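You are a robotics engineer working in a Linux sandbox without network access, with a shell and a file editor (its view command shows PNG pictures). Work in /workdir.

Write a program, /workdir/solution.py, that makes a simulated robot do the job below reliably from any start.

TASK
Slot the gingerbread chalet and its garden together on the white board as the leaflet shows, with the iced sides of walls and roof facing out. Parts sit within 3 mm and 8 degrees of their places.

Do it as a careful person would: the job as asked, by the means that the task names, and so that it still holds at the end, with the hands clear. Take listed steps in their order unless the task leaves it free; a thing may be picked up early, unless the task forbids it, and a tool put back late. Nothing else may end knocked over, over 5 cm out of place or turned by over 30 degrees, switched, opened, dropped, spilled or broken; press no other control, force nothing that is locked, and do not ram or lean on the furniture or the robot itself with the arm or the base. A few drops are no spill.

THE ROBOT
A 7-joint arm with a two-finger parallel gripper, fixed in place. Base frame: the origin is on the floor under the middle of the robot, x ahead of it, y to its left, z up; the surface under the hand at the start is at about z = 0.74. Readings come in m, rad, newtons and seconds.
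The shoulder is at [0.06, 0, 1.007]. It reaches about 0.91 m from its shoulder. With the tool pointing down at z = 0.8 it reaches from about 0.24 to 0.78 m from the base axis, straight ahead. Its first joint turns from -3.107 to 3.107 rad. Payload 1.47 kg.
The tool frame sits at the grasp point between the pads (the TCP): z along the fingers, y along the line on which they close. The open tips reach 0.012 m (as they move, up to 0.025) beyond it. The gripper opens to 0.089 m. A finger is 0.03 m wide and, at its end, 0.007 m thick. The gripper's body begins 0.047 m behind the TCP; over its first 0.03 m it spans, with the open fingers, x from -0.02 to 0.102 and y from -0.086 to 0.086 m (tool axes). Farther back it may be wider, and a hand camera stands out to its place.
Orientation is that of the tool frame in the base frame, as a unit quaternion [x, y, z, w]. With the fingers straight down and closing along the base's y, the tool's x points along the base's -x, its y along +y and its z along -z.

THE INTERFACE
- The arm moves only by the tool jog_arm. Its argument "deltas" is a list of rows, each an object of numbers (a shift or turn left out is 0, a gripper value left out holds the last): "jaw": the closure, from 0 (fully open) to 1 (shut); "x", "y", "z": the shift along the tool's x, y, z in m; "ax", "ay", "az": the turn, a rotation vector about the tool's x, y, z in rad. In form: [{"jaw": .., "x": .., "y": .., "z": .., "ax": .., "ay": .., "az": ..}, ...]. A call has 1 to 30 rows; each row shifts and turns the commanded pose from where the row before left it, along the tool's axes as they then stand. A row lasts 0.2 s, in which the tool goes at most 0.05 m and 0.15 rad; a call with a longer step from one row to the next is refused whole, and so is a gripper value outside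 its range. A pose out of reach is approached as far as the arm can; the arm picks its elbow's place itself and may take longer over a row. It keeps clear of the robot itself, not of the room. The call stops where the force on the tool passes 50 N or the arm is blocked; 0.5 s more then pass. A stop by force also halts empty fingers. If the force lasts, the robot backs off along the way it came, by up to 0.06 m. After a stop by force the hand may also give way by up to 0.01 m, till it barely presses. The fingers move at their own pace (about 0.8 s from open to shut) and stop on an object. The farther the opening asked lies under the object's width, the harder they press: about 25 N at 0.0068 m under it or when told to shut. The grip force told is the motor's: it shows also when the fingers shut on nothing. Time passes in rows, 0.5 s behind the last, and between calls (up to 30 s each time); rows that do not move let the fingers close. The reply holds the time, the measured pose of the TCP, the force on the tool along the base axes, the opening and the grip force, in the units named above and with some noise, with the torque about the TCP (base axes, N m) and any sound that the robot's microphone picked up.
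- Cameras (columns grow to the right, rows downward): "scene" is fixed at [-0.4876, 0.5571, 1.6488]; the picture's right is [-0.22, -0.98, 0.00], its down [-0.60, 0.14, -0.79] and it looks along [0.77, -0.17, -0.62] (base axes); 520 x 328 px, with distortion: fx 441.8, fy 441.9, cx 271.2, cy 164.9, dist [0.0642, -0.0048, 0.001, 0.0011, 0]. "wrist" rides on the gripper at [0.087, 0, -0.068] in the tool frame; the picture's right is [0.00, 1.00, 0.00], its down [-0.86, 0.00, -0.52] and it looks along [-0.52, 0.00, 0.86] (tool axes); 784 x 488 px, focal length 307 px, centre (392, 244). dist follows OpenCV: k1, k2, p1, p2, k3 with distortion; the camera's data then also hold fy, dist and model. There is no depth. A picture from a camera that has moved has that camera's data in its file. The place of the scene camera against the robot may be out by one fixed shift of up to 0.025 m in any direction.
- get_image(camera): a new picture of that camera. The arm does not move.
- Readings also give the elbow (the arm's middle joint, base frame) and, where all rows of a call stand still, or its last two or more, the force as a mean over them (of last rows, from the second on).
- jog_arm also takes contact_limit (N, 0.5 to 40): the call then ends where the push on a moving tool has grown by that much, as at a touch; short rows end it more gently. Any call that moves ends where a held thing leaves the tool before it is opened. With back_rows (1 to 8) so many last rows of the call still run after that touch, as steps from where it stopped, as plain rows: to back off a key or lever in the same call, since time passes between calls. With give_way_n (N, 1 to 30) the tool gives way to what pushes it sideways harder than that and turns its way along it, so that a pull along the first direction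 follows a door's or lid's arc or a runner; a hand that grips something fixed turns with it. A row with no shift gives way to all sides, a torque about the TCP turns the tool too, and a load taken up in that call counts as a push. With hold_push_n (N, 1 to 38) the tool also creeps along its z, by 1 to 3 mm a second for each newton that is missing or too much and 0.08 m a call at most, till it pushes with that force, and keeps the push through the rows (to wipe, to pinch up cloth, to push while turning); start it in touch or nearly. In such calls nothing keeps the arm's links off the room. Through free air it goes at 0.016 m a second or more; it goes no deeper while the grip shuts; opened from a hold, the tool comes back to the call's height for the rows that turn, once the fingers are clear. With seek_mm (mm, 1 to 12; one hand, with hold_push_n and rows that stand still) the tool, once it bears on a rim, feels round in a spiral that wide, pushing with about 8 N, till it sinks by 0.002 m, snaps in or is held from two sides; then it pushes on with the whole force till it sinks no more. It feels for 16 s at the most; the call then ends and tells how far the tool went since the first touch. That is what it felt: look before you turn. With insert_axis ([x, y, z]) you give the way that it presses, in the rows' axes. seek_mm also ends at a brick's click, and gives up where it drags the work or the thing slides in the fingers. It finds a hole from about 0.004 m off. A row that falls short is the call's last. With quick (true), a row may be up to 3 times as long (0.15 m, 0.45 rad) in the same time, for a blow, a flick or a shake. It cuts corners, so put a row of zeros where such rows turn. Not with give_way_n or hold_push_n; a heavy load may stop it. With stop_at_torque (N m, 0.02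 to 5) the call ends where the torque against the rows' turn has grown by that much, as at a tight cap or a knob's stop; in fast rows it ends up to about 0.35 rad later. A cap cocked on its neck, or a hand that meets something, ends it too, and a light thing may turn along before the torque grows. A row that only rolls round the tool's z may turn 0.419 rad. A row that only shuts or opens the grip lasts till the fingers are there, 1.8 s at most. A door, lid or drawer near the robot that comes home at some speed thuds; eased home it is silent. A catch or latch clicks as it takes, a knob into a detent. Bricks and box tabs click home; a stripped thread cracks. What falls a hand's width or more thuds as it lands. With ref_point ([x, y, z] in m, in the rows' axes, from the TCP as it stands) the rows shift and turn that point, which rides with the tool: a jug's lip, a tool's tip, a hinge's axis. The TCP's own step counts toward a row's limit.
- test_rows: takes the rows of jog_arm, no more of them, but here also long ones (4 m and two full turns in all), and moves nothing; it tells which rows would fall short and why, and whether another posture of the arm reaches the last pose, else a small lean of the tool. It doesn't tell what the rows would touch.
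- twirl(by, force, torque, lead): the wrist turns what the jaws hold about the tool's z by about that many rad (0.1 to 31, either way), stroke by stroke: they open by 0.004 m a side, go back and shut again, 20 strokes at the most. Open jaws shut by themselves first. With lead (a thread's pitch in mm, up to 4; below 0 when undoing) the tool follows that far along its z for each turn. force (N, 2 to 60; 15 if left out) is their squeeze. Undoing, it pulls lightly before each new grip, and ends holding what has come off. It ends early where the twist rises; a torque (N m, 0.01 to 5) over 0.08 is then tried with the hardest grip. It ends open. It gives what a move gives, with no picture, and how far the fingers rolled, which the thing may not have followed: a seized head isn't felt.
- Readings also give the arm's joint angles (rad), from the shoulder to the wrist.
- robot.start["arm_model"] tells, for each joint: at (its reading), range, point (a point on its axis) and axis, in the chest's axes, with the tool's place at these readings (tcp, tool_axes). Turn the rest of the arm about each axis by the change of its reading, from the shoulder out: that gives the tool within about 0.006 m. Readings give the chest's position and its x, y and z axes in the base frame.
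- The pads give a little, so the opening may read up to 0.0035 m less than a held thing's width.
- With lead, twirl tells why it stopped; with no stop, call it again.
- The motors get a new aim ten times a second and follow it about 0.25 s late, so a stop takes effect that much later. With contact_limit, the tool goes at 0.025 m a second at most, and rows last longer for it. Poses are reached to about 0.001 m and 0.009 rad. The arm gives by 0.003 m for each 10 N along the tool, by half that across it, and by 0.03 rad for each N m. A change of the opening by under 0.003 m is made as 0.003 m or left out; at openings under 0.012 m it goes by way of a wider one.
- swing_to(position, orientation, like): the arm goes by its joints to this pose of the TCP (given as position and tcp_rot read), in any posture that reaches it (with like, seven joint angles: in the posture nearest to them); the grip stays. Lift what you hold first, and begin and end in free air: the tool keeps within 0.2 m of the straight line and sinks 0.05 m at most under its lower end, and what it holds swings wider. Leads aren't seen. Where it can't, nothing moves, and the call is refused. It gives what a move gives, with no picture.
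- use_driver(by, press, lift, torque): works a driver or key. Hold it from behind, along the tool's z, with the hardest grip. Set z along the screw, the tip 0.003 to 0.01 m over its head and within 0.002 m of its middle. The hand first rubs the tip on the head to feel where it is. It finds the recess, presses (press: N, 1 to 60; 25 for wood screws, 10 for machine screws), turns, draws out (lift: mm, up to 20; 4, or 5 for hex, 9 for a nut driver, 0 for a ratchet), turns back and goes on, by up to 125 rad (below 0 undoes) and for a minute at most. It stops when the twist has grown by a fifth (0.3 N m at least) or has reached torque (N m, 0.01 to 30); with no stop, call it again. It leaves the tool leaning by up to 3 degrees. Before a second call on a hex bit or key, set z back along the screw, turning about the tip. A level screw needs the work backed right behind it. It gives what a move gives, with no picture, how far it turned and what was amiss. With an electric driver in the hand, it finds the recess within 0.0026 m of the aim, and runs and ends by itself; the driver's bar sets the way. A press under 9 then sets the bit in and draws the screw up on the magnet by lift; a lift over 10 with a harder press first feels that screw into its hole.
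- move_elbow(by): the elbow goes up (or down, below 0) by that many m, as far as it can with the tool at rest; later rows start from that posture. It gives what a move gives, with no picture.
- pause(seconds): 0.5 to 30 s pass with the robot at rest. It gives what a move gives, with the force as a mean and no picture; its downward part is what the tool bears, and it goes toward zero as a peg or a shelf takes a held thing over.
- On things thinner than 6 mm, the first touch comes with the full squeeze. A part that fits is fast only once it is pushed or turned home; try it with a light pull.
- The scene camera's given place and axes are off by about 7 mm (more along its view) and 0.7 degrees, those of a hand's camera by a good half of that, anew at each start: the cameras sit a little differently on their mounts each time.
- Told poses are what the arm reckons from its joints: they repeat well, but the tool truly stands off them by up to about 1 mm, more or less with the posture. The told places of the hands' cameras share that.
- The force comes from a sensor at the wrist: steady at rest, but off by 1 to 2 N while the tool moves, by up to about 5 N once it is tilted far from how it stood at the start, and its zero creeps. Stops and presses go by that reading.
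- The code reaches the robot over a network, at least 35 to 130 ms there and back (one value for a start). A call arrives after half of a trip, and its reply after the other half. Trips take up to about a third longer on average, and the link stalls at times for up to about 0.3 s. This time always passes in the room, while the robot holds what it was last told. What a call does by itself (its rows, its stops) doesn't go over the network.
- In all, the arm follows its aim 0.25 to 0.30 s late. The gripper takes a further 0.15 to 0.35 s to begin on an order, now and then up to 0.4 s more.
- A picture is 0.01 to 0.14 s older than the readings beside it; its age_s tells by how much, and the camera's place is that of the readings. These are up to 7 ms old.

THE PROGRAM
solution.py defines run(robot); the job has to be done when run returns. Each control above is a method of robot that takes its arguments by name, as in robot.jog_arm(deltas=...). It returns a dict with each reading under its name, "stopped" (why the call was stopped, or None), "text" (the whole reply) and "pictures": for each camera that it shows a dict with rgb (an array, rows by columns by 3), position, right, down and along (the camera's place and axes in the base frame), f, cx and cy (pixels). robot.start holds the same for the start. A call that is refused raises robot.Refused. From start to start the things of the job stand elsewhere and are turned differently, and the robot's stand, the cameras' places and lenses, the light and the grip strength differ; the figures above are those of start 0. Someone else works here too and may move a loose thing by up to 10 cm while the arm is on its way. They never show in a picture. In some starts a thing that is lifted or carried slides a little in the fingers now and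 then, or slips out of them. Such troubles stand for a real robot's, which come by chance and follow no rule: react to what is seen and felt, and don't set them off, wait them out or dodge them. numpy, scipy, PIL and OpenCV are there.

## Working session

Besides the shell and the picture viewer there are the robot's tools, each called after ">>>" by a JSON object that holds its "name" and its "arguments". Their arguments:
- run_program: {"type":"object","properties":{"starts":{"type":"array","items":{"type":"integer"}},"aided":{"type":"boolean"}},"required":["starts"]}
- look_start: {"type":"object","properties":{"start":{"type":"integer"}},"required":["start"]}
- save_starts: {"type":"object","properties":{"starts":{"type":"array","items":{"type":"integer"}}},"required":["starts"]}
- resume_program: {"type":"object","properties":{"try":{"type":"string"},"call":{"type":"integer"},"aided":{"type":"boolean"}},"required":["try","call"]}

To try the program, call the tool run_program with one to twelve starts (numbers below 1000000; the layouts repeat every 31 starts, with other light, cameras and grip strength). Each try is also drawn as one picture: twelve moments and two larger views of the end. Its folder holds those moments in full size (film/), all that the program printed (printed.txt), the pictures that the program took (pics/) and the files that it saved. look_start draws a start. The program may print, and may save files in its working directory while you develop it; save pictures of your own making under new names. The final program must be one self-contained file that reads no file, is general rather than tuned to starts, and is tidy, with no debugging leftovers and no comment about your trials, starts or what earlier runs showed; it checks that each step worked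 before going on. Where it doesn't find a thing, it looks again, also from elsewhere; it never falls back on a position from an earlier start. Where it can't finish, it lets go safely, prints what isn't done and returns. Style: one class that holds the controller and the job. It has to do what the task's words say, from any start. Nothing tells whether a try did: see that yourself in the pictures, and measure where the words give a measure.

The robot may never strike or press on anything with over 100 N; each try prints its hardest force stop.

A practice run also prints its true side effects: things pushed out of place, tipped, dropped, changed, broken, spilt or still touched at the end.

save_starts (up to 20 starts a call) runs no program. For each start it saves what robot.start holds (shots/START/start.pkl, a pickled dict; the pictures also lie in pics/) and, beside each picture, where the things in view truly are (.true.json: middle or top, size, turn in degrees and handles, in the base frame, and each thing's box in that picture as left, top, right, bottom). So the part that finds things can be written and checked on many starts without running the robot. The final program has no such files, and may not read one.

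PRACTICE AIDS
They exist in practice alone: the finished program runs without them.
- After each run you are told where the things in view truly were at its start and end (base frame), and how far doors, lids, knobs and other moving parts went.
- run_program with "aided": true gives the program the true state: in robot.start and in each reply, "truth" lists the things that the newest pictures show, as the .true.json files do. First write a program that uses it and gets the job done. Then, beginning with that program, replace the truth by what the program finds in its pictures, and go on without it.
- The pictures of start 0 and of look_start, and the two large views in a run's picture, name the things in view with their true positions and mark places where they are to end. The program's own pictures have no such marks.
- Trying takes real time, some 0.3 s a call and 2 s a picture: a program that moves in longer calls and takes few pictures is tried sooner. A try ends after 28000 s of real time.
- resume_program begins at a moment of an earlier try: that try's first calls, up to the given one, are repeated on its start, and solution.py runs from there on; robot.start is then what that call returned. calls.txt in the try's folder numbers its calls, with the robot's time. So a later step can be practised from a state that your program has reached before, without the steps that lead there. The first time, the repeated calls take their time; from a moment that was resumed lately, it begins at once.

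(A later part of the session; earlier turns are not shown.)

```bash
cd /workdir && cat src/00_geom.py src/05_vision.py
```

```text
"""Builds the gingerbread chalet and its garden on the white board.

Every part is known by its shape.  The wrist camera is calibrated on the board; parts are found by
colour and measured by fitting their edges.  Before each insertion the held part and the house are
measured in one picture.  Lengths are in metres, except in the drawings of the parts (millimetres).
"""
import itertools
from types import SimpleNamespace as Record

import cv2
import numpy as np
from scipy.optimize import least_squares
from scipy.spatial.transform import Rotation

MM = 1e-3
PI = np.pi
UP = np.array([0.0, 0.0, 1.0])
FULL = 0.089


def rot(*vector):
    return cv2.Rodrigues(np.ravel(vector).astype(float))[0]


def rotvec(R):
    return Rotation.from_matrix(R[:3, :3]).as_rotvec()


def pose(p=(0, 0, 0), R=None):
    M = np.eye(4)
    M[:3, 3] = p
    if R is not None:
        M[:3, :3] = R
    return M


def twist(x):
    return pose(x[:3], rot(x[3:]))


def untwist(M):
    return np.r_[M[:3, 3], rotvec(M)]


def inv(M):
    return pose(-M[:3, :3].T @ M[:3, 3], M[:3, :3].T)


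def apply(M, points):
    return np.asarray(points) @ M[:3, :3].T + M[:3, 3]


def shifted(M, shift):
    return pose(M[:3, 3] + shift, M[:3, :3])


def norm(v):
    return np.linalg.norm(v, axis=-1)


def unit(v):
    return v / np.maximum(norm(v), 1e-12)[..., None]


def wrap(angle):
    return (angle + PI) % (2 * PI) - PI


def level(v):
    return v * [1.0, 1.0, 0.0]


def without(things, left_out):
    return [t for t in things if not any(t is other for other in left_out)]


def downward(heading):
    """Tool axes with the fingers down and the camera looking toward the heading."""
    return rot(0, 0, heading) @ np.diag([-1.0, 1.0, -1.0])


def rect(cx, cy, w, h):
    return [(cx - w / 2, cy - h / 2), (cx + w / 2, cy - h / 2), (cx + w / 2, cy + h / 2), (cx - w / 2, cy + h / 2)]


def octagon(cx, cy, across):
    r = across / 2 / np.cos(PI / 8)
    return [(cx + r * np.cos(a), cy + r * np.sin(a)) for a in (np.arange(8) + 0.5) * PI / 4]


def mirrored(half):
    """A counter-clockwise outline from its right half, given from the bottom up."""
    return list(half) + [(-x, y) for x, y in reversed(half)]


def inside(points, a, b):
    """Even-odd test of 2-D points against the closed rings made of the segments a-b."""
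    x, y = points[:, :1], points[:, 1:2]
    straddle = (a[:, 1] > y) != (b[:, 1] > y)
    rise = np.where(b[:, 1] == a[:, 1], 1.0, b[:, 1] - a[:, 1])
    return (straddle & (x < a[:, 0] + (y - a[:, 1]) * (b[:, 0] - a[:, 0]) / rise)).sum(1) % 2 == 1


def prism(outline, lo, hi, colour, holes=(), upright=False):
    """An outline in x-y drawn out along z, or an upright one in x-z drawn out along y."""
    rings = [np.array(outline) * MM] + [np.array(h)[::-1] * MM for h in holes]
    return Record(a=np.vstack(rings), b=np.vstack([np.roll(r, -1, 0) for r in rings]),
                  before=np.vstack([np.roll(r, 1, 0) for r in rings]), lo=lo * MM, hi=hi * MM, colour=colour,
                  axes=rot(PI / 2, 0, 0) if upright else np.eye(3))


def blocked(solid, eye, points):
    """Which of the points the prism hides from the eye."""
    e, p = eye @ solid.axes, points @ solid.axes
    d = e - p
    lo = np.r_[solid.a.min(0), solid.lo]
    hi = np.r_[solid.a.max(0), solid.hi]
    d = np.where(np.abs(d) < 1e-9, 1e-9, d)
    t0, t1 = (lo - p) / d, (hi - p) / d
    enter, leave = np.maximum(np.minimum(t0, t1).max(1), 0), np.minimum(np.maximum(t0, t1).min(1), 1)
    hit = enter < leave
    k = np.flatnonzero(hit)
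    if len(k):
        s = p[k, :2] + (enter[k, None] + 1e-6) * d[k, :2]
        r = (leave[k] - enter[k])[:, None] * d[k, :2]
        side, q = solid.b - solid.a, solid.a[None] - s[:, None]
        den = r[:, None, 0] * side[:, 1] - r[:, None, 1] * side[:, 0]
        den = np.where(np.abs(den) < 1e-15, 1e-15, den)
        t = (q[..., 0] * side[:, 1] - q[..., 1] * side[:, 0]) / den
        u = (q[..., 0] * r[:, None, 1] - q[..., 1] * r[:, None, 0]) / den
        hit[k] = ((t > 0) & (t < 1) & (u >= 0) & (u <= 1)).any(1) | inside(s, solid.a, solid.b)
    return hit


def prism_edges(solid, step):
    """Rows of point, direction and the normals of the two faces that meet there."""
    rows = []

    def line(p, q, n1, n2):
        length = norm(q - p)
        count = int(round(length / step + 0.1))
        for t in (np.arange(count) + 0.5) / max(count, 1):
            rows.append([p + t * (q - p), (q - p) / length, n1, n2])

    for o, a, b in zip(solid.before, solid.a, solid.b):
        out, last = (np.r_[unit(np.array([v[1], -v[0]])), 0] for v in (b - a, a - o))
        line(np.r_[a, solid.hi], np.r_[b, solid.hi], UP, out)
        line(np.r_[b, solid.lo], np.r_[a, solid.lo], -UP, out)
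        if out @ last < 0.95:
            line(np.r_[a, solid.lo], np.r_[a, solid.hi], last, out)
    return np.array(rows) @ solid.axes.T


def prism_faces(solid, step):
    """Rows of point and normal, spread over the faces."""
    lo, hi = solid.a.min(0), solid.a.max(0)
    spread = [l + (h - l) * (np.arange(n) + 0.5) / n for l, h in zip(np.r_[lo, solid.lo], np.r_[hi, solid.hi])
              for n in [max(1, int(round((h - l) / step)))]]
    grid = np.array(list(itertools.product(*spread[:2])))
    rows = [[np.r_[g, w], n] for g in grid[inside(grid, solid.a, solid.b)]
            for w, n in ((solid.hi, UP), (solid.lo, -UP))]
    for a, b in zip(solid.a, solid.b):
        count = int(round(norm(b - a) / step))
        out = np.r_[unit(np.array([b[1] - a[1], a[0] - b[0]])), 0]
        rows += [[np.r_[a + (i + 0.5) / count * (b - a), w], out] for i in range(count) for w in spread[2]]
    return np.array(rows) @ solid.axes.T


def turned_skin(profile, sides=20):
    """Edge rows and face rows of the facets that a profile of (radius, height) sweeps about z."""
    r, z = (np.array(profile) * MM).T
    a = np.arange(sides) * 2 * PI / sides
    grid = np.stack([np.outer(r, np.cos(a)), np.outer(r, np.sin(a)), np.outer(z, np.ones(sides))], -1)
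    round_step, up_step = np.roll(grid, -1, 1) - grid, grid[1:] - grid[:-1]
    normal = unit(np.cross(round_step[1:] + round_step[:-1], up_step))
    ribs = [grid[:-1] + up_step / 2, unit(up_step), np.roll(normal, 1, 1), normal]
    hoops = [(grid + round_step / 2)[1:-1], unit(round_step[1:-1]), normal[:-1], normal[1:]]
    faces = [grid[:-1] + up_step / 2 + (round_step[1:] + round_step[:-1]) / 4, normal]
    return (np.vstack([np.stack(rows, 2).reshape(-1, 4, 3) for rows in (ribs, hoops)]),
            np.stack(faces, 2).reshape(-1, 2, 3))


def shape(solids, step=2.0, turned=()):
    """A part made of prisms; for a turned part they only cast its shadow and profiles give its look."""
    skins = ([(*turned_skin(profile), colour) for profile, colour in turned]
             or [(prism_edges(s, step * MM), prism_faces(s, 2 * step * MM), s.colour) for s in solids])
    edges, faces = (np.vstack([skin[k] for skin in skins]) for k in (0, 1))
    edge_colours, face_colours = (np.concatenate([[skin[2]] * len(skin[k]) for skin in skins]) for k in (0, 1))
    points = np.vstack([edges[:, 0], faces[:, 0]])
    outward = unit(edges[:, 2] + edges[:, 3])
    outer = (points @ outward.T).max(0) - (edges[:, 0] * outward).sum(1) < 2.5 * MM
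    return Record(solids=solids, outer=outer, edges=edges, faces=faces, edge_colours=edge_colours,
                  face_colours=face_colours, points=points, middle=(points.min(0) + points.max(0)) / 2,
                  radius=norm(np.ptp(points, axis=0)) / 2)


def rounded(width, depth, radius):
    arc = np.linspace(0, PI / 2, 5)
    return [(sx * (width / 2 - radius) + radius * np.cos(a + k * PI / 2),
             sy * (depth / 2 - radius) + radius * np.sin(a + k * PI / 2))
            for k, (sx, sy) in enumerate(((1, 1), (-1, 1), (-1, -1), (1, -1))) for a in arc]


GINGER, WHITE, GREEN, RED, WOOD = range(5)
PITCH = np.radians(28.0)
PEGS = [np.array([53.0, 59.7]), np.array([24.7, 74.8])]
HOUSE_Y, WALL_X, GABLE_Y, RIDGE_Z = 25.0, 46.0, 42.0, 83.0


def roof_peg(foot):
    down, out = np.array([np.cos(PITCH), -np.sin(PITCH)]), np.array([np.sin(PITCH), np.cos(PITCH)])
    return [tuple(foot + u * down + v * out) for u, v in ((6, 0), (6, 8), (5, 9), (-5, 9), (-6, 8), (-6, 0))]


FIR_SIDE = [(25, 0), (25, 4), (15, 23), (19.5, 23), (10.7, 43), (14.5, 43), (8.2, 64)]
STEM = [(0, -9), (3, -9), (4, -8), (4, -4), (4, 0), (7, 0), (7.2, 4), (7, 8), (6.6, 12), (6.4, 15)]
CAP = [(13 * np.sin(a), 21.5 - 8.5 * np.cos(a)) for a in np.linspace(0.5, PI, 11)]
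SHAPES = dict(
    board=shape([prism(mirrored([(118, -100), (126.5, -96.5), (130, -88), (130, 88), (126.5, 96.5), (118, 100)]),
                       -16, 0, WHITE,
                       holes=[rect(s * WALL_X, HOUSE_Y, 8.5, 50.5) for s in (-1, 1)]
                       + [rect(s * 97, -62, 16.5, 6.5) for s in (-1, 1)] + [octagon(36, -72, 8.5)])], step=3.5),
    wall=shape([prism(mirrored([(24, -9), (25, -8), (25, 0), (56, 0), (56, 52), (48, 52), (46.4, 49.5), (46.4, 26),
                                (37.6, 26), (37.6, 49.5), (36, 52)]), -4, 4, GINGER, upright=True)]),
    gable=shape([prism(mirrored([(40, 0), (41.6, 2.5), (41.6, 26), (50.4, 26), (50.4, 2.5), (52, 0), (60, 0), (60, 56)]
                                + roof_peg(PEGS[0]) + roof_peg(PEGS[1])
                                + [(9.3, RIDGE_Z), (4, RIDGE_Z), (4, 91), (3, 92)]), -4, 4, GINGER, upright=True)]),
    plank=shape([prism(rect(0, 0, 130, 30.7), 0, 8, GINGER, holes=[rect(s * GABLE_Y, 0, 9.3, 12.5) for s in (-1, 1)])]),
    beam=shape([prism(rect(0, 0, 130, 18), 0, 13, WHITE,
                      holes=[rect(s * GABLE_Y, 0, 9.3, 8.5) for s in (-1, 1)] + [rect(0, 0, 8.5, 8.5)])]),
    red_fir=shape([prism(mirrored([(7, -9), (8, -8), (8, 0)] + FIR_SIDE + [(5, 64), (3.4, 61.5), (3.4, 32)]),
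                         -3, 3, GREEN, upright=True)], step=1.5),
    white_fir=shape([prism([(3.4, 32), (3.4, 2.5), (5, 0)] + mirrored(FIR_SIDE) + [(-5, 0), (-3.4, 2.5), (-3.4, 32)],
                           -3, 3, GREEN, upright=True)], step=1.5),
    chimney=shape([prism(rect(0, 0, 18, 18), 0, 25, GINGER), prism(rect(0, 0, 21, 21), 25, 29, WHITE),
                   prism(rect(0, 0, 8, 8), -9, 0, GINGER)], step=1.2),
    toadstool=shape([prism(octagon(0, 0, 6.6), -8, 0, WHITE), prism(octagon(0, 0, 11.5), 0.5, 15, WHITE),
                     prism(octagon(0, 0, 21.5), 18, 25, RED), prism(octagon(0, 0, 15), 15.5, 27.5, RED)],
                    turned=[(STEM, WHITE), (CAP, RED)]),
    wall_rack=shape([prism(rounded(140, 180, 6), -22, 0, WOOD,
                           holes=[rect(0, y, w, 8.5) for y, w in ((-67.5, 50.5), (-22.5, 50.5), (22.5, 120.5),
                                                                  (67.5, 120.5))])], step=3.5),
    fir_rack=shape([prism(rounded(400, 50, 6), -22, 0, WOOD,
                          holes=[rect(x, 0, w, 6.5) for x, w in ((-145, 16.5), (-75, 50.5), (-5, 16.5), (65, 50.5))]
                          + [rect(125, 0, 8.5, 8.5), octagon(170, 0, 8.5)])], step=3.5))
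RACKS = dict(wall_rack=[("wall", 0, -67.5, 0), ("wall", 0, -22.5, 0), ("gable", 0, 22.5, -10), ("gable", 0, 67.5, -10)],
             fir_rack=[("red_fir", -145, 0, 0), ("white_fir", -75, 0, -10), ("red_fir", -5, 0, 0),
                       ("white_fir", 65, 0, -10)])


def tip_length(opening):
    """How far the fingertips reach beyond the TCP."""
    return np.interp(opening, [0, 0.008, 0.018, 0.031, 0.045, 0.06, 0.075, FULL],
                     [0.0248, 0.0254, 0.0256, 0.0252, 0.0238, 0.0214, 0.0177, 0.0127])


def hand_boxes(opening):
    """Low and high corners of the boxes that hold the fingers, the gripper and its camera, in tool axes."""
    gap, tip = opening / 2 / MM, tip_length(opening) / MM
    finger = [(15.5, gap, gap + 7.5, tip - 20, tip), (16, gap, gap + 13, tip - 39, tip - 20),
              (16, gap, gap + 22, tip - 50, tip - 39), (18, gap, gap + 34, -47, tip - 50)]
    boxes = [[(-w, min(s * a, s * b), top), (w, max(s * a, s * b), end)]
             for w, a, b, top, end in finger for s in (-1, 1)]
    wide = max(50, gap + 42)
    return np.array(boxes + [[(-22, -wide, -77), (102, wide, -47)], [(-45, -62, -250), (115, 62, -77)]]) * MM


def hand_corners(M, opening):
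    return apply(M, [corner for box in hand_boxes(opening) for corner in itertools.product(*box.T)])


def clearance(M, opening, points):
    """The least distance from the hand to the points; all but the fingertips count as a little bigger."""
    q = apply(inv(M), points)
    q = q[(np.abs(q[:, 1]) < 0.11) & (np.abs(q[:, 0] - 0.035) < 0.11) & (q[:, 2] < 0.036)]
    gaps = [norm(np.maximum(np.maximum(low - p, p - high), 0)).min(initial=0.01)
            for low, high in hand_boxes(opening) for p in [q[q[:, 2] < high[2] + 0.01]]]
    return min(gaps - np.array([0, 0, 0, 0, 1, 1, 2, 2, 5, 5]) * MM)


def make_view(picture, camera, hand=None, opening=FULL):
    """A picture with its camera's pose; what the fingers hide is marked as unseen."""
    rgb, f, centre = picture["rgb"], picture["f"], np.array([picture["cx"], picture["cy"]])
    if picture.get("dist") is not None:
        lens = np.array([[f, 0, centre[0]], [0, picture.get("fy", f), centre[1]], [0, 0, 1]])
        rgb = cv2.undistort(rgb, lens, np.array(picture["dist"], float))
    view = Record(rgb=rgb, camera=camera, f=f, centre=centre, looks=None,
                  smooth=cv2.GaussianBlur(rgb.astype(np.float32), (0, 0), 0.6))
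    hidden = np.zeros(rgb.shape[:2], np.uint8)
    for box in hand_boxes(opening)[:8] if hand is not None else ():
        corners = project(view, apply(hand, list(itertools.product(*box.T))))[0]
        cv2.fillConvexPoly(hidden, cv2.convexHull(np.round(corners).astype(np.int32)), 1)
    hidden[[0, -1]] = hidden[:, [0, -1]] = 1
    view.seen = cv2.dilate(hidden, np.ones((5, 5), np.uint8)) == 0
    return view


def project(view, points):
    q = apply(inv(view.camera), points)
    depth = np.maximum(q[..., 2], 1e-3)
    return view.f * q[..., :2] / depth[..., None] + view.centre, depth


def pixels(image, uv, *channel):
    """The nearest pixels; places off the picture give its rim."""
    column, row = (np.clip(uv[..., k] + 0.5, 0, image.shape[1 - k] - 1).astype(np.int32) for k in (0, 1))
    return image[(row, column, *channel)]


def in_sight(view, points, things):
    """Which of the points the view shows, with these things in the way."""
    eye = view.camera[:3, 3]
    free = pixels(view.seen, project(view, points)[0])
    rays = unit(points - eye)
    for thing in things:
        back = inv(thing.pose)
        near = free & (norm(np.cross(rays, apply(thing.pose, thing.shape.middle) - eye)) < thing.shape.radius + MM)
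        for solid in thing.shape.solids if near.any() else ():
            free[near] &= ~blocked(solid, apply(back, eye), apply(back, points[near]))
    return free


def visible_edges(view, things, others=()):
    """Samples of the edges that the view shows: point, direction, and whether it lies on an outline."""
    rows, outlines = [], []
    for thing in things:
        e = thing.shape.edges
        sight = apply(inv(thing.pose), view.camera[:3, 3]) - e[:, 0]
        front = (sight[:, None] * e[:, 2:]).sum(2) > 0
        outline = front[:, 0] != front[:, 1]
        keep = outline | (front.all(1) & ((e[:, 2] * e[:, 3]).sum(1) < 0.6))
        keep &= norm(np.cross(unit(sight), e[:, 1])) > 0.25
        rows.append(e[keep] @ thing.pose[:3, :3].T + np.outer([1, 0, 0, 0], thing.pose[:3, 3]))
        outlines.append(outline[keep])
    rows, outlines = np.vstack(rows), np.concatenate(outlines)
    free = in_sight(view, rows[:, 0] + 0.1 * MM * (rows[:, 2] + rows[:, 3]), list(things) + list(others))
    return rows[free, 0], rows[free, 1], outlines[free]


def edge_matches(view, points, directions, width):
    """The strongest colour steps across each edge, within a width in metres or a few pixels."""
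    uv, depth = project(view, points)
    along = unit(project(view, points + 0.1 * MM * directions)[0] - uv)
    across = along[:, ::-1] * [-1, 1]
    reach = float(np.clip(width * view.f / np.median(depth), 2.0, 30.0))
    steps = np.arange(-np.ceil(reach) - 1, np.ceil(reach) + 1.1, 0.5)
    line = uv[:, None] + steps[:, None] * across[:, None]
    profile = sum(cv2.remap(view.smooth, (line + s * along[:, None]).astype(np.float32), None, cv2.INTER_CUBIC)
                  for s in (-1.0, 0.0, 1.0)) / 3
    change = profile[:, 2:] - profile[:, :-2]
    grey = change.mean(2)
    slope = np.sqrt(grey ** 2 + 2 * ((change - grey[..., None]) ** 2).sum(2))
    a, b, c = slope[:, :-2], slope[:, 1:-1], slope[:, 2:]
    strength = b / (profile[:, 2:-2].mean(2) + 40) * (b > a) * (b >= c) * pixels(view.seen, line[:, 2:-2])
    offset = steps[2:-2] + 0.25 * (a - c) / np.minimum(a - 2 * b + c, -1e-6)
    best = np.argsort(-strength, 1)[:, :4]
    strength, offset = np.take_along_axis(strength, best, 1), np.take_along_axis(offset, best, 1)
    return Record(across=across, reach=reach, weight=np.clip((strength - 0.025) / 0.1, 0, 1),
                  found=(uv * across).sum(1)[:, None] + np.clip(offset, -99, 99))


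def moved(things, change):
    return [Record(shape=t.shape, pose=change @ t.pose) for t in things]


def fit_edges(things, frame, views, spread, widths, others=(), slack=1e-6):
    """Moves the things together with a frame until their edges lie on those in the views.

    The spread says how far each of the frame's six coordinates is expected to be off, the slack how much
    thicker or thinner along the frame's y the things may look."""
    now, swell, stiffness = frame, 0.0, np.diag(np.r_[spread, slack] ** -2.0)
    information, hits = stiffness, []
    for width in widths:
        sets = []
        for view in views:
            points, directions, outline = visible_edges(view, moved(things, now @ inv(frame)), others)
            if len(points) >= 8:
                local = apply(inv(now), points)
                side = np.outer(np.sign(local[:, 1]), [0, 1, 0])
                match = edge_matches(view, apply(now, local + swell * side), directions, width)
                sets.append((view, local, side, np.c_[outline, np.abs(directions @ now[:3, 1]) > 0.7], match))
        for narrowing in (0.6, 0.5, 0.4, 0.3, 0.25, 0.25):
            information, pull, hits = stiffness.copy(), -stiffness @ np.r_[untwist(inv(frame) @ now), swell], []
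            for view, local, side, sorts, match in sets:
                uv, depth = project(view, apply(now, local + swell * side))
                miss = match.found - (uv * match.across).sum(1)[:, None]
                sigma = max(narrowing * match.reach, 0.55)
                weight = match.weight * np.exp(-0.5 * (miss / sigma) ** 2)
                hits.append(np.c_[weight.max(1) > 0.1, sorts])
                weight /= (weight.sum(1, keepdims=True) + 0.25) * sigma ** 2 * 4
                slope = np.c_[view.f * match.across, -((uv - view.centre) * match.across).sum(1)] / depth[:, None]
                slope = slope @ view.camera[:3, :3].T @ now[:3, :3]
                slope = np.c_[slope, np.cross(local, slope), (slope * side).sum(1)]
                information += slope.T @ (slope * weight.sum(1)[:, None])
                pull += slope.T @ (weight * miss).sum(1)
            step = np.linalg.solve(information, pull)
            now, swell = now @ twist(step[:6]), swell + step[6]
    hit, outline, crosswise = np.vstack(hits + [np.zeros((0, 3), bool)]).T
    return Record(frame=now, change=now @ inv(frame), information=information[:6, :6], count=int(outline.sum()),
                  support=hit[outline].sum() / (outline.sum() + 3),
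                  crosswise=hit[crosswise].sum() / (crosswise.sum() + 1), swell=swell)


def hand_eye(sightings, board):
    """The camera's error on its mount and the board's pose, from (told camera, fit of the board) pairs."""
    wobble = np.diag(np.square([0.5 * MM] * 3 + [0.002] * 3))
    weights = [np.linalg.cholesky(np.linalg.inv(np.linalg.inv(fit.information) + wobble)).T for _, fit in sightings]

    def misfit(x):
        rows = [w @ untwist(inv(told @ twist(x[:6]) @ fit.seen) @ board @ twist(x[6:]))
                for w, (told, fit) in zip(weights, sightings)]
        return np.r_[np.concatenate(rows), x[:3] / 0.01, x[3:6] / 0.02, x[9:11] / 0.001]

    x = least_squares(misfit, np.zeros(12), loss="soft_l1", f_scale=2.0, x_scale=MM).x
    return twist(x[:6]), board @ twist(x[6:]), np.abs(misfit(x)[:-8]).reshape(-1, 6).max(1)


def chroma(rgb):
    tone = np.log(rgb + 5.0)
    return tone[..., :2] - tone[..., 1:]


def white_of(view):
    """The tint of the brightest things in a view that holds the board."""
    blue = view.smooth[..., 2]
    return np.median(chroma(view.smooth[blue >= np.percentile(blue, 92)]), 0)


def read_colours(view, white):
    """Notes how much each pixel looks like each of the materials."""
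    def ramp(x, low, high):
        return np.clip((x - low) / (high - low), 0, 1)

    rgb = cv2.GaussianBlur(view.smooth, (0, 0), 0.7)
    a, b = np.moveaxis(chroma(rgb) - white, 2, 0)
    view.looks = np.dstack([ramp(a + b, 0.8, 1.1) * ramp(b, 0.22, 0.42),
                            ramp(a + b, 0.3, 0.14) * ramp(rgb.mean(2), 45, 80),
                            ramp(b - a, 0.45, 0.85),
                            ramp(a - b, 0.35, 0.65) * ramp(rgb[..., 0], 35, 65),
                            ramp(a + b, 0.42, 0.55) * ramp(a + b, 1.05, 0.85)]).astype(np.float32)
    view.looks[~view.seen] = -1
    return view


def discounting(view, things):
    """The view with no say on a colour wherever one of the things accounts for that colour."""
    looks = view.looks.copy()
    for thing in things:
        uv, depth = project(view, apply(thing.pose, thing.shape.edges[:, 0]))
        if depth.min() > 0.02:
            covered = cv2.fillConvexPoly(np.zeros(looks.shape[:2], np.uint8), cv2.convexHull(uv.astype(np.int32)), 1)
            covered = cv2.dilate(covered, np.ones((4, 4), np.uint8)) > 0
            for colour in set(thing.shape.face_colours):
                looks[covered, colour] = -1
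    return Record(**dict(vars(view), looks=looks))


def probes(things, count, margin):
    """Points that should show a material's colour, and points just off the edges that should not."""
    inner, outer = [], []
    for t in things:
        R, f, e = t.pose[:3, :3].T, t.shape.faces, t.shape.edges[t.shape.outer]
        inner.append(np.c_[apply(t.pose, f[:, 0]), f[:, 1] @ R, f[:, 1] @ R, t.shape.face_colours])
        halo = e[:, 0] + margin * unit(e[:, 2] + e[:, 3])
        outer.append(np.c_[apply(t.pose, halo), e[:, 2] @ R, e[:, 3] @ R, t.shape.edge_colours[t.shape.outer]])
    inner, outer = np.vstack(inner), np.vstack(outer)
    inner = inner[inner[:, 5] > -0.5]
    return [rows[(np.arange(min(count, len(rows))) * 0.6180339887 % 1 * len(rows)).astype(int)]
            for rows in (inner, outer)]


def colour_score(samples, frames, views, hiding=None):
    """How well the colours in the views agree with the probes, for each of many frames."""
    totals = np.zeros((2, 2, len(frames)))
    for view in views:
        relative = (inv(view.camera) @ frames).astype(np.float32)
        eyes = -np.einsum("kij,ki->kj", relative[:, :3, :3], relative[:, :3, 3])
        for total, rows, is_halo in zip(totals, samples, (False, True)):
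            q = relative[:, :3, :3] @ rows[:, :3].T.astype(np.float32) + relative[:, :3, 3:]
            uv = np.moveaxis(view.f * q[:, :2] / np.maximum(q[:, 2:], 1e-3), 1, 2) + view.centre
            front = [eyes @ n.T > (rows[:, :3] * n).sum(1) for n in (rows[:, 3:6], rows[:, 6:9])]
            colours = rows[:, 9].astype(int)
            value = pixels(view.looks, uv, colours)
            used = (front[0] != front[1] if is_halo else front[0]) & (value >= 0)
            if hiding is not None:
                used[0] &= in_sight(view, apply(frames[0], rows[:, :3] + 0.2 * MM * rows[:, 3:6]), hiding[is_halo])
            weight = used * np.array([1, 0.5, 1, 1, 0.2])[colours]
            total += (weight * value).sum(1), weight.sum(1)
    (shown, inner), (spilt, outer) = totals
    doubt = 0.08 * len(samples[0])
    return shown / (inner + doubt) - (spilt + 0.25 * doubt) / (outer + 0.5 * doubt)


def level_frames(places, yaws):
    frames = np.tile(np.eye(4), (len(places), len(yaws), 1, 1))
    frames[..., :3, :3] = Rotation.from_rotvec(np.outer(yaws, UP)).as_matrix()
    frames[..., :3, 3] = places[:, None]
    return frames.reshape(-1, 4, 4)


def grid_around(centre, radius, step):
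    span = np.arange(-radius, radius + step / 2, step)
    return centre + np.stack(np.meshgrid(span, span, [0.0]), -1)[:, :, 0]


def seeds(thing, views, centre, radius, step):
    """Places over which the views show a patch of the thing's colours that is not much wider than the thing."""
    places = grid_around(centre, radius, step)
    points = apply(thing.pose, thing.shape.points)
    lift = UP * (points[:, 2].max() - min(np.ptp(points[:, 2]) / 2, 8 * MM))
    wide = int((np.sort(np.ptp(points, axis=0))[1] * 1.4 + 12 * MM) / step) | 1
    colours = [RED] if RED in thing.shape.face_colours else list(set(thing.shape.face_colours))
    votes, count = 0.0, 0.5
    for view in views:
        value = pixels(view.looks, project(view, places + lift)[0])[..., colours]
        patch = cv2.morphologyEx(np.maximum(value, 0), cv2.MORPH_TOPHAT, np.ones((wide, wide), np.uint8))
        votes = votes + cv2.blur(np.atleast_3d(patch).max(2), (3, 3))
        count = count + (value >= 0).all(2)
    share = (votes / count * (norm((places - SHOULDER)[..., :2]) < 0.95) * (norm(places - centre) < radius)).ravel()
    return places.reshape(-1, 3)[np.argsort(-share)[:min(2000, int((share > 0.2).sum()))]]


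def colour_search(things, views, centre, radius, step, turns, keep):
    """Likely level frames for things that are given in such a frame, the best first."""
    anchor = apply(things[0].pose, things[0].shape.middle)
    places = seeds(things[0], views, centre, radius, step)
    if not len(places):
        return []
    centring = pose(anchor * [-1, -1, 0])
    samples = probes(moved(things, centring), 70, 1.3 * step)
    turn_step = min(1.3 * step / norm(samples[1][:, :2]).max(), PI / 8)
    frames = level_frames(places, np.arange(0, 2 * PI / turns, turn_step))
    score = np.concatenate([colour_score(samples, frames[k:k + 3000], views) for k in range(0, len(frames), 3000)])
    nudges = level_frames(grid_around(np.zeros(3), step, step / 2).reshape(-1, 3), np.linspace(-1, 1, 5) * turn_step)
    samples, found = probes(moved(things, centring), 200, step), []
    while len(found) < keep and score.max() > 0.12:
        best = frames[score.argmax()]
        near = best @ nudges
        found.append(near[colour_score(samples, near, views).argmax()] @ centring)
        angle = np.arctan2(frames[:, 1, 0], frames[:, 0, 0]) - np.arctan2(best[1, 0], best[0, 0])
        score[(norm(frames[:, :2, 3] - best[:2, 3]) < max(3 * step, 0.35 * things[0].shape.radius))
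              & (np.abs(wrap(angle * turns)) < turns * 0.5)] = 0
    return found


def merit(things, views, others, fit):
    """Edges and colours taken together: about 0.5 or more for a thing that is really there."""
    hiding = [list(things) + list(others), list(others)]
    margin = 3.5 * np.median([project(v, things[0].pose[:3, 3])[1] / v.f for v in views])
    return fit.support * colour_score(probes(things, 250, max(margin, 3 * MM)), np.eye(4)[None], views, hiding)[0]


def thing_of(kind, M):
    """A thing at a pose; base is the rack or board that it is slotted into, at its seat."""
    return Record(kind=kind, shape=SHAPES[kind], pose=M, base=None, seat=None)


def resting(kind, R=np.eye(3)):
    """The part turned like that, with its middle over the origin and its lowest point at height zero."""
    shift = -R @ SHAPES[kind].middle
    shift[2] = -(SHAPES[kind].points @ R[2]).min()
    return thing_of(kind, pose(shift, R))


def detect(layout, views, centre, radius, others, keep, loose_height=1.5 * MM):
    """Where the things of the layout, which keep together, may stand: (merit, frame), the best first."""
    step = np.clip(layout[0].shape.radius / 9, 4 * MM, 12 * MM)
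    turns = 2 if layout[0].kind in ("plank", "beam", "board") and len(layout) == 1 else 1
    if layout[0].kind in ("chimney", "toadstool") and layout[0].pose[2, 2] > 0.99:
        turns = 4 if layout[0].kind == "chimney" else 16
    views, found = [discounting(view, others) for view in views], []
    for frame in colour_search(layout, views, centre, radius, step, turns, keep):
        things = moved(layout, frame)
        fit = fit_edges(things, frame, views, [step, step, loose_height, 0.004, 0.004, 0.1],
                        [step, step / 2, 1.5 * MM], others)
        found.append((merit(moved(things, fit.change), views, others, fit), fit.frame))
    return sorted(found, key=lambda entry: -entry[0])
```

```bash
cd /workdir && cat src/07_kit.py src/10_motion.py
```

```text
def handling(width, pinch, height, depths, spins, entry, guided, slides=(0,), short=0.0):
    """How a part is gripped and fitted, from millimetres.

    The fingers close to pinch under its width, reach one of the depths below the given height and may
    slide along it.  It looks the same in so many spins.  It meets its seat at entry above it, stands
    by itself from guided above it on, and may be let go short above it if the fingers have no room."""
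    return Record(width=width * MM, pinch=pinch * MM, point=UP * height * MM, depths=np.array(depths) * MM, spins=spins,
                  entry=entry * MM, guided=guided * MM, slides=np.array(slides) * MM, short=short * MM)


HANDLING = dict(wall=handling(8, 0.8, 52, (22, 13), 2, 9, 5.5),
                gable=handling(8, 0.8, 92, (33, 27), 2, 52, 20),
                plank=handling(30.7, 2.0, 8, (6.5, 5), 2, 9, 7.3, (0, -8, 8, -16, 16), 7),
                beam=handling(18, 1.9, 13, (6,), 2, 9, 6, (0, -8, 8, -16, 16), 3),
                chimney=handling(21, 1.6, 27, (14, 9), 4, 9, 5, (0, -8, 8)),
                red_fir=handling(6, 1.3, 64, (35, 28), 2, 9, 5),
                white_fir=handling(6, 1.3, 64, (13,), 2, 64, 25, short=16),
                toadstool=handling(26, 1.8, 21.5, (11,), 24, 9, 5, (0, -8, 8)))
SMALL = dict(chimney=np.radians(86), toadstool=np.radians(73))
ICED = ("wall", "gable")
KIT = ["wall_rack", "fir_rack", "plank", "plank", "plank", "plank", "beam", "chimney", "toadstool"]
LEAST_MERIT = dict(board=0.3, wall_rack=0.33, fir_rack=0.33, plank=0.2, beam=0.4, chimney=0.3, toadstool=0.3)


def seat(x, y, z, yaw=0.0, slope=0.0):
    return pose(np.array([x, y, z]) * MM, rot(0, slope, 0) @ rot(0, 0, yaw))


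STEPS = [("side walls", "wall", "board", [seat(s * WALL_X, HOUSE_Y, 0, s * PI / 2) for s in (-1, 1)]),
         ("gables", "gable", "wall", [seat(0, HOUSE_Y - GABLE_Y, 0), seat(0, HOUSE_Y + GABLE_Y, 0, PI)]),
         *[(f"{row} roof planks", "plank", "gable", [seat(s * x, HOUSE_Y, z, PI / 2, s * PITCH) for s in (-1, 1)])
           for row, (x, z) in zip(("lower", "upper"), PEGS)],
         ("ridge beam", "beam", "gable", [seat(0, HOUSE_Y, RIDGE_Z, PI / 2)]),
         ("chimney", "chimney", "beam", [seat(0, HOUSE_Y, RIDGE_Z + 13)]),
         ("red-dotted fir halves", "red_fir", "board", [seat(s * 97, -62, 0) for s in (-1, 1)]),
         ("white-dotted fir halves", "white_fir", "red_fir", [seat(s * 97, -62, 0, PI / 2) for s in (-1, 1)]),
         ("toadstool", "toadstool", "board", [seat(36, -72, 0)])]
PARKING = [seat(0, y, 0) for y in (-67.5, 22.5)]


def middle(thing):
    return apply(thing.pose, thing.shape.middle)


def cloud(things):
    return np.vstack([apply(t.pose, t.shape.points) for t in things] + [np.zeros((0, 3))])


def lifted(M, height):
    """The pose moved along its own z."""
    return M @ pose(UP * height)


def spins(kind):
    count = HANDLING[kind].spins
    return [rot(0, 0, 2 * PI * k / count) for k in range(count)]


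def layouts(kind):
    """The ways in which a thing may be met on the table, each a list of things in a level frame."""
    if kind in RACKS:
        rack = resting(kind)
        return [[thing_of(part, rack.pose @ seat(x, y, z)) for part, x, y, z in RACKS[kind]] + [rack]]
    return [[resting(kind)]] + ([[resting(kind, rot(0, SMALL[kind], 0))]] if kind in SMALL else [])


def slot_darkness(board, view):
    """How much darker than their surroundings the board's slots look at this pose."""
    slots = np.array([(s * x, y + dy, -1) for s in (-1, 1) for x, y, reach in ((WALL_X, HOUSE_Y, 18), (97, -62, 0))
                      for dy in (-reach, 0, reach)]) * MM
    shade = [np.log(pixels(view.smooth, project(view, apply(board, slots + offset))[0], 1) + 5)
             for offset in ([0, 0, 0], [0.016, 0.008, 0])]
    return np.mean(shade[1] - shade[0])


def icing_on(thing, side, views, others):
    """On how many samples a wall's or gable's face is seen, and how far its palest spots outshine the rest."""
    x, z = np.meshgrid(np.arange(-30, 30.1, 1.5), np.arange(14, 46, 1.5))
    points = apply(thing.pose, np.c_[x.ravel(), np.full(x.size, side * 4.3), z.ravel()] * MM)
    best = (0, 0.0)
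    for view in views:
        facing = side * unit(view.camera[:3, 3] - points) @ thing.pose[:3, 1] > 0.25
        shown = facing & in_sight(view, points, [thing] + others)
        if shown.sum() > best[0]:
            blue = pixels(view.smooth, project(view, points[shown])[0], 2) + 8
            best = (int(shown.sum()), np.percentile(blue, 93) / np.percentile(blue, 25))
    return best


def iced_side(thing, views, others):
    """The side of the part's y on which its icing is, or 0 if the views don't tell."""
    faces = {side: icing_on(thing, side, views, others) for side in (-1, 1)}
    side = max(faces, key=faces.get)
    count, contrast = faces[side]
    return 0 if count < 700 else side if contrast > 1.8 else -side


def grips(part):
    """The tool poses in which the fingers could take the part where it is, each with a cost."""
    way = HANDLING[part.kind]
    point, tip = apply(part.pose, way.point), tip_length(way.width)
    for spin, pitch in itertools.product(spins(part.kind), np.radians(np.arange(-70, 71, 10))):
        R = part.pose[:3, :3] @ spin @ downward(0) @ rot(0, pitch, 0)
        if abs(R[2, 1]) > 0.2 or R[2, 2] > -0.45 or (abs(pitch) > 0.4 and part.kind not in SMALL):
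            continue
        for (rank, depth), slide in itertools.product(enumerate(way.depths), way.slides):
            bite = (depth - slide * R[2, 0] - 15.5 * MM * abs(R[2, 0])) / -R[2, 2]
            if bite > 4 * MM or (bite > 0 and part.kind not in SMALL):
                cost = 3 * pitch ** 2 + 2 * abs(pitch) + 3 * (1 + R[2, 2]) + 10 * R[2, 1] ** 2 + 0.3 * rank + abs(slide) / 0.025
                yield cost, pose(point + (bite - tip) * R[:, 2] - slide * R[:, 0], R)


def squared(grip, kind):
    """A part's pose in the hand once the pads have lined it up."""
    normal = max((grip[:3, :3] @ spin[:, 1] for spin in spins(kind)), key=lambda n: n[1])
    R = rot(np.cross(normal, [0, 1, 0])) @ grip[:3, :3]
    point = HANDLING[kind].point
    return pose(apply(grip, point) * [1, 0, 1] - R @ point, R)


SHOULDER = np.array([0.06, 0.0, 1.007])
TABLE_GUESS = 0.74
STRAIGHT = 0.645
ROOM = 4.5 * MM


def azimuth(p):
    return np.arctan2(p[1] - SHOULDER[1], p[0] - SHOULDER[0])


def radius_of(p):
    return norm(level(p - SHOULDER))


def polar(az, radius, z):
    return np.array([SHOULDER[0] + radius * np.cos(az), SHOULDER[1] + radius * np.sin(az), z])


def lean_and_heading(R):
    """Splits tool axes into a lean (rotation vector) and the heading of the upright tool."""
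    axis = np.array([R[1, 2], -R[0, 2], 0.0])
    lean = unit(axis) * np.arctan2(norm(axis), -R[2, 2])
    x = rot(-lean) @ R[:3, 0]
    return lean, np.arctan2(-x[1], -x[0])


def winding(M):
    """The heading counted from the outward direction; the last joint is centred at pi."""
    return (lean_and_heading(M)[1] - azimuth(M[:3, 3])) % (2 * PI)


def stretch(M):
    """Distance from the shoulder to the wrist at this tool pose; the arm is straight at 0.65."""
    flange = M[:3, 3] - 0.247 * M[:3, 2] - SHOULDER
    along = flange @ M[:3, 2]
    return np.hypot(along, norm(flange - along * M[:3, 2]) - 0.076)


def within_reach(M):
    """The pose, drawn toward the robot as far as the arm needs."""
    while stretch(M) > STRAIGHT - 5 * MM and radius_of(M[:3, 3]) > 0.3:
        M = shifted(M, -2 * MM * unit(level(M[:3, 3] - SHOULDER)))
    return M


def strain(M):
    """How awkward a tool pose is for the arm; infinite if it is out of reach."""
    if stretch(M) > STRAIGHT:
        return np.inf
    cramp = 0.22 - min(radius_of(p) for p in apply(M, [(0, 0, -0.25), (0.1, 0, -0.07)]))
    return sum(max(0.0, x) ** 2 for x in ((stretch(M) - 0.61) / 0.025, (abs(winding(M) - PI) - 2.0) / 0.55, cramp / 0.05))


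def trespass(M, area):
    """A cost for a hand that sticks out of the area that is known to be clear."""
    corners = apply(M, list(itertools.product((-0.04, 0.11), (-0.06, 0.06), (-0.06,))))
    depth = max(-cv2.pointPolygonTest(area, (float(x), float(y)), True) for x, y, _ in corners)
    return (max(0.0, depth - 0.04) / 0.05) ** 2


class Trouble(Exception):
    """A step did not work out."""


class ChaletBuilder:
    def __init__(self, robot):
        self.robot = robot
        self.things, self.board, self.missing = [], None, []
        self.held = self.grip = self.taken = None
        self.note(robot.start)
        self.aim = self.tool.copy()
        self.mount = inv(self.tool) @ self.told_camera(robot.start["pictures"]["wrist"])
        self.mount_error = np.eye(4)
        self.table = TABLE_GUESS
        self.white = None

    # ------------------------------------------------------------------ moving

    def note(self, reply):
        self.reply = reply
        self.note_tool(pose(reply["position"], Rotation.from_quat(reply["tcp_rot"]).as_matrix()))
        self.opening, self.squeeze = reply["opening"], reply["finger_force"]
        self.force = np.array(reply.get("mean force", reply["ft_force"]))
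        self.joints = np.array(reply["joint angles"])

    def note_tool(self, M):
        self.tool = M
        if self.held is not None:
            self.held.pose = M @ self.grip

    def rows(self, path, step, turn):
        """Rows that lead from the commanded pose through the poses of the path, and where each ends."""
        rows, ends, at = [], [], self.aim
        for goal in path:
            shift, spin = goal[:3, 3] - at[:3, 3], rotvec(inv(at) @ goal)
            count = max(1, int(np.ceil(max(norm(shift) / step, norm(spin) / turn) - 1e-6)))
            for _ in range(count):
                rows.append(dict(zip(("x", "y", "z", "ax", "ay", "az"),
                                     map(float, np.r_[shift @ at[:3, :3], spin] / count))))
                at = pose(at[:3, 3] + shift / count, at[:3, :3] @ rot(spin / count))
                ends.append(at)
        return rows, ends

    def move(self, *path, step=0.04, turn=0.14, limit=None, settle=0):
        """Follows the path; False if a touch, a lost part or the arm's reach ended it early."""
        rows, ends = self.rows(path, step, turn)
        rows, ends = rows + [{}] * settle, ends + ends[-1:] * settle
        options = {} if limit is None else dict(contact_limit=float(limit))
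        for first in range(0, len(rows), 30):
            self.note(self.robot.jog_arm(deltas=rows[first:first + 30], **options))
            self.aim = ends[first:first + 30][-1]
            if self.reply["stopped"] or "out of reach" in self.reply["text"]:
                self.log('EARLY', self.reply["stopped"], [l for l in self.reply["text"].split('\n') if 'reach' in l])  #DEV
                self.aim = self.tool.copy()
                return False
        return True

    def set_jaw(self, opening):
        self.note(self.robot.jog_arm(deltas=[dict(jaw=float(np.clip(1 - opening / FULL, 0, 1)))]))

    def rest(self):
        self.note(self.robot.pause(seconds=0.5))

    def trim(self, goal, tolerance=0.35 * MM, rounds=6):
        """Corrects the command until the measured pose is on the goal, across the tool above all."""
        for _ in range(rounds):
            error = untwist(inv(self.tool) @ goal)
            if norm(error[:2]) < tolerance and abs(error[2]) < 3 * tolerance and norm(error[3:]) < 0.007:
                return
            error[:3] *= 0.75 if norm(error[:3]) < 2 * MM else 1.0
            error[3:] *= np.abs(error[3:]) > 0.003
            if not self.move(self.aim @ twist(error), step=0.01):
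                return

    def creep(self, goal, way, limit, yielding=True):
        """Goes along the way to the goal in short steps until the push passes the limit; returns what is left.

        At a slanting touch it steps aside instead of going on."""
        self.rest()
        free, end, asides = self.force, goal[:3, 3].copy(), 0
        for _ in range(2 * int(norm(end - self.tool[:3, 3]) / MM) + 12):
            left, load = (end - self.tool[:3, 3]) @ way, self.force - free
            push, off = -load @ way, end - self.tool[:3, 3] - left * way
            side = load + push * way
            self.log('  creep', left * 1000, off * 1000, load, self.squeeze)  #DEV
            if left < 0.3 * MM:
                break
            if yielding and asides < 3 and norm(side) > max(0.45, 0.25 * push):
                step, asides = 0.45 * MM * unit(side), asides + 1
                end += step - off
            elif push > limit:
                break
            elif asides < 2 and norm(off) > 0.45 * MM and norm(load) < 0.5:
                step, asides = 0.7 * off, asides + 1
            else:
                step, asides = 0.9 * MM * way, 0
            if not self.move(shifted(self.aim, step)):
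                break
        return (end - self.tool[:3, 3]) @ way

    def hang(self, M):
        """How far the hand and what it holds reach below the TCP at this pose."""
        points = [hand_corners(M, self.opening)]
        if self.held is not None:
            points.append(apply(M @ self.grip, self.held.shape.points))
        return M[2, 3] - np.vstack(points)[:, 2].min()

    def safe_height(self, goal):
        """The height at which the hand can go from here to the goal over everything on the table."""
        top = cloud(without(self.things, [self.held]))[:, 2].max(initial=self.table + 0.105)
        return top + 0.025 + max(self.hang(self.aim), self.hang(goal))

    def route(self, goal, height):
        """Up and round the robot to above the goal; the last joint never passes its stop."""
        start = self.aim
        (lean0, _), (lean1, _) = lean_and_heading(start), lean_and_heading(goal)
        turn0, turn1 = winding(start), winding(goal)
        if abs(self.joints[6]) > PI / 2:
            turn0 = PI - self.joints[6] + wrap(turn0 - PI + self.joints[6])
        a, b = (np.array([azimuth(M[:3, 3]), radius_of(M[:3, 3]), max(M[2, 3], height), turn, *lean])
                for M, turn, lean in ((start, turn0, lean0), (goal, turn1, lean1)))
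        d = b - a
        count = int(np.ceil(max(np.hypot(d[0] * max(a[1], b[1]), norm(d[1:3])) / 0.039,
                                (abs(d[0] + d[3]) + norm(d[4:])) / 0.135, 1)))
        return [within_reach(pose(polar(*s[:3]), rot(s[4:]) @ downward(s[0] + s[3])))
                for s in a + np.linspace(0, 1, count + 1)[:, None] * d]

    def travel(self, goal):
        """Goes over everything to above the goal."""
        if not self.move(*self.route(goal, self.safe_height(goal)), settle=2):
            raise Trouble("the arm was stopped on its way")

    def descend(self, goal):
        """Goes to a pose that should be free, stopping at a touch."""
        if not self.move(goal, step=0.01, limit=4, settle=1):
            raise Trouble("something is in the way")

    def take_posture(self):
        """Brings the arm to its plain posture, elbow up, with the camera on the far side."""
        here = self.tool[:3, 3]
        self.move(within_reach(shifted(self.aim, UP * max(0.0, self.table + 0.33 - here[2]))))
        az = azimuth(here)
        goal = pose(polar(az, 0.42, self.table + 0.33), downward(az + PI))
        self.note(self.robot.swing_to(position=goal[:3, 3].tolist(),
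                                      orientation=Rotation.from_matrix(goal[:3, :3]).as_quat().tolist(),
                                      like=[float(az), 0.0, 0.0, 1.8, 0.0, 1.4, 0.0]))
        self.aim = goal

    def log(self, *a):  #DEV
        with open('log.txt', 'a') as f:  #DEV
            print(self.reply['t'], *[np.round(x, 2) if isinstance(x, (np.ndarray, float)) else x for x in a], file=f)  #DEV

    def versus(self, thing):  #DEV
        names = dict(wall='side wall', gable='gable', plank='plank', beam='beam', red_fir='red-dot', white_fir='white-dot', chimney='chimney', toadstool='toadstool', board='board')  #DEV
        true = [t for t in self.truth or [] if names.get(thing.kind, '?') in t['name']]  #DEV
        if not true: return '?'  #DEV
        t = min(true, key=lambda t: norm(middle(thing) - t['centre']))  #DEV
        return f"err {np.round((middle(thing) - t['centre']) * 1000, 1)} tilt {t['tilt']} yaw {t['yaw']}"  #DEV
```

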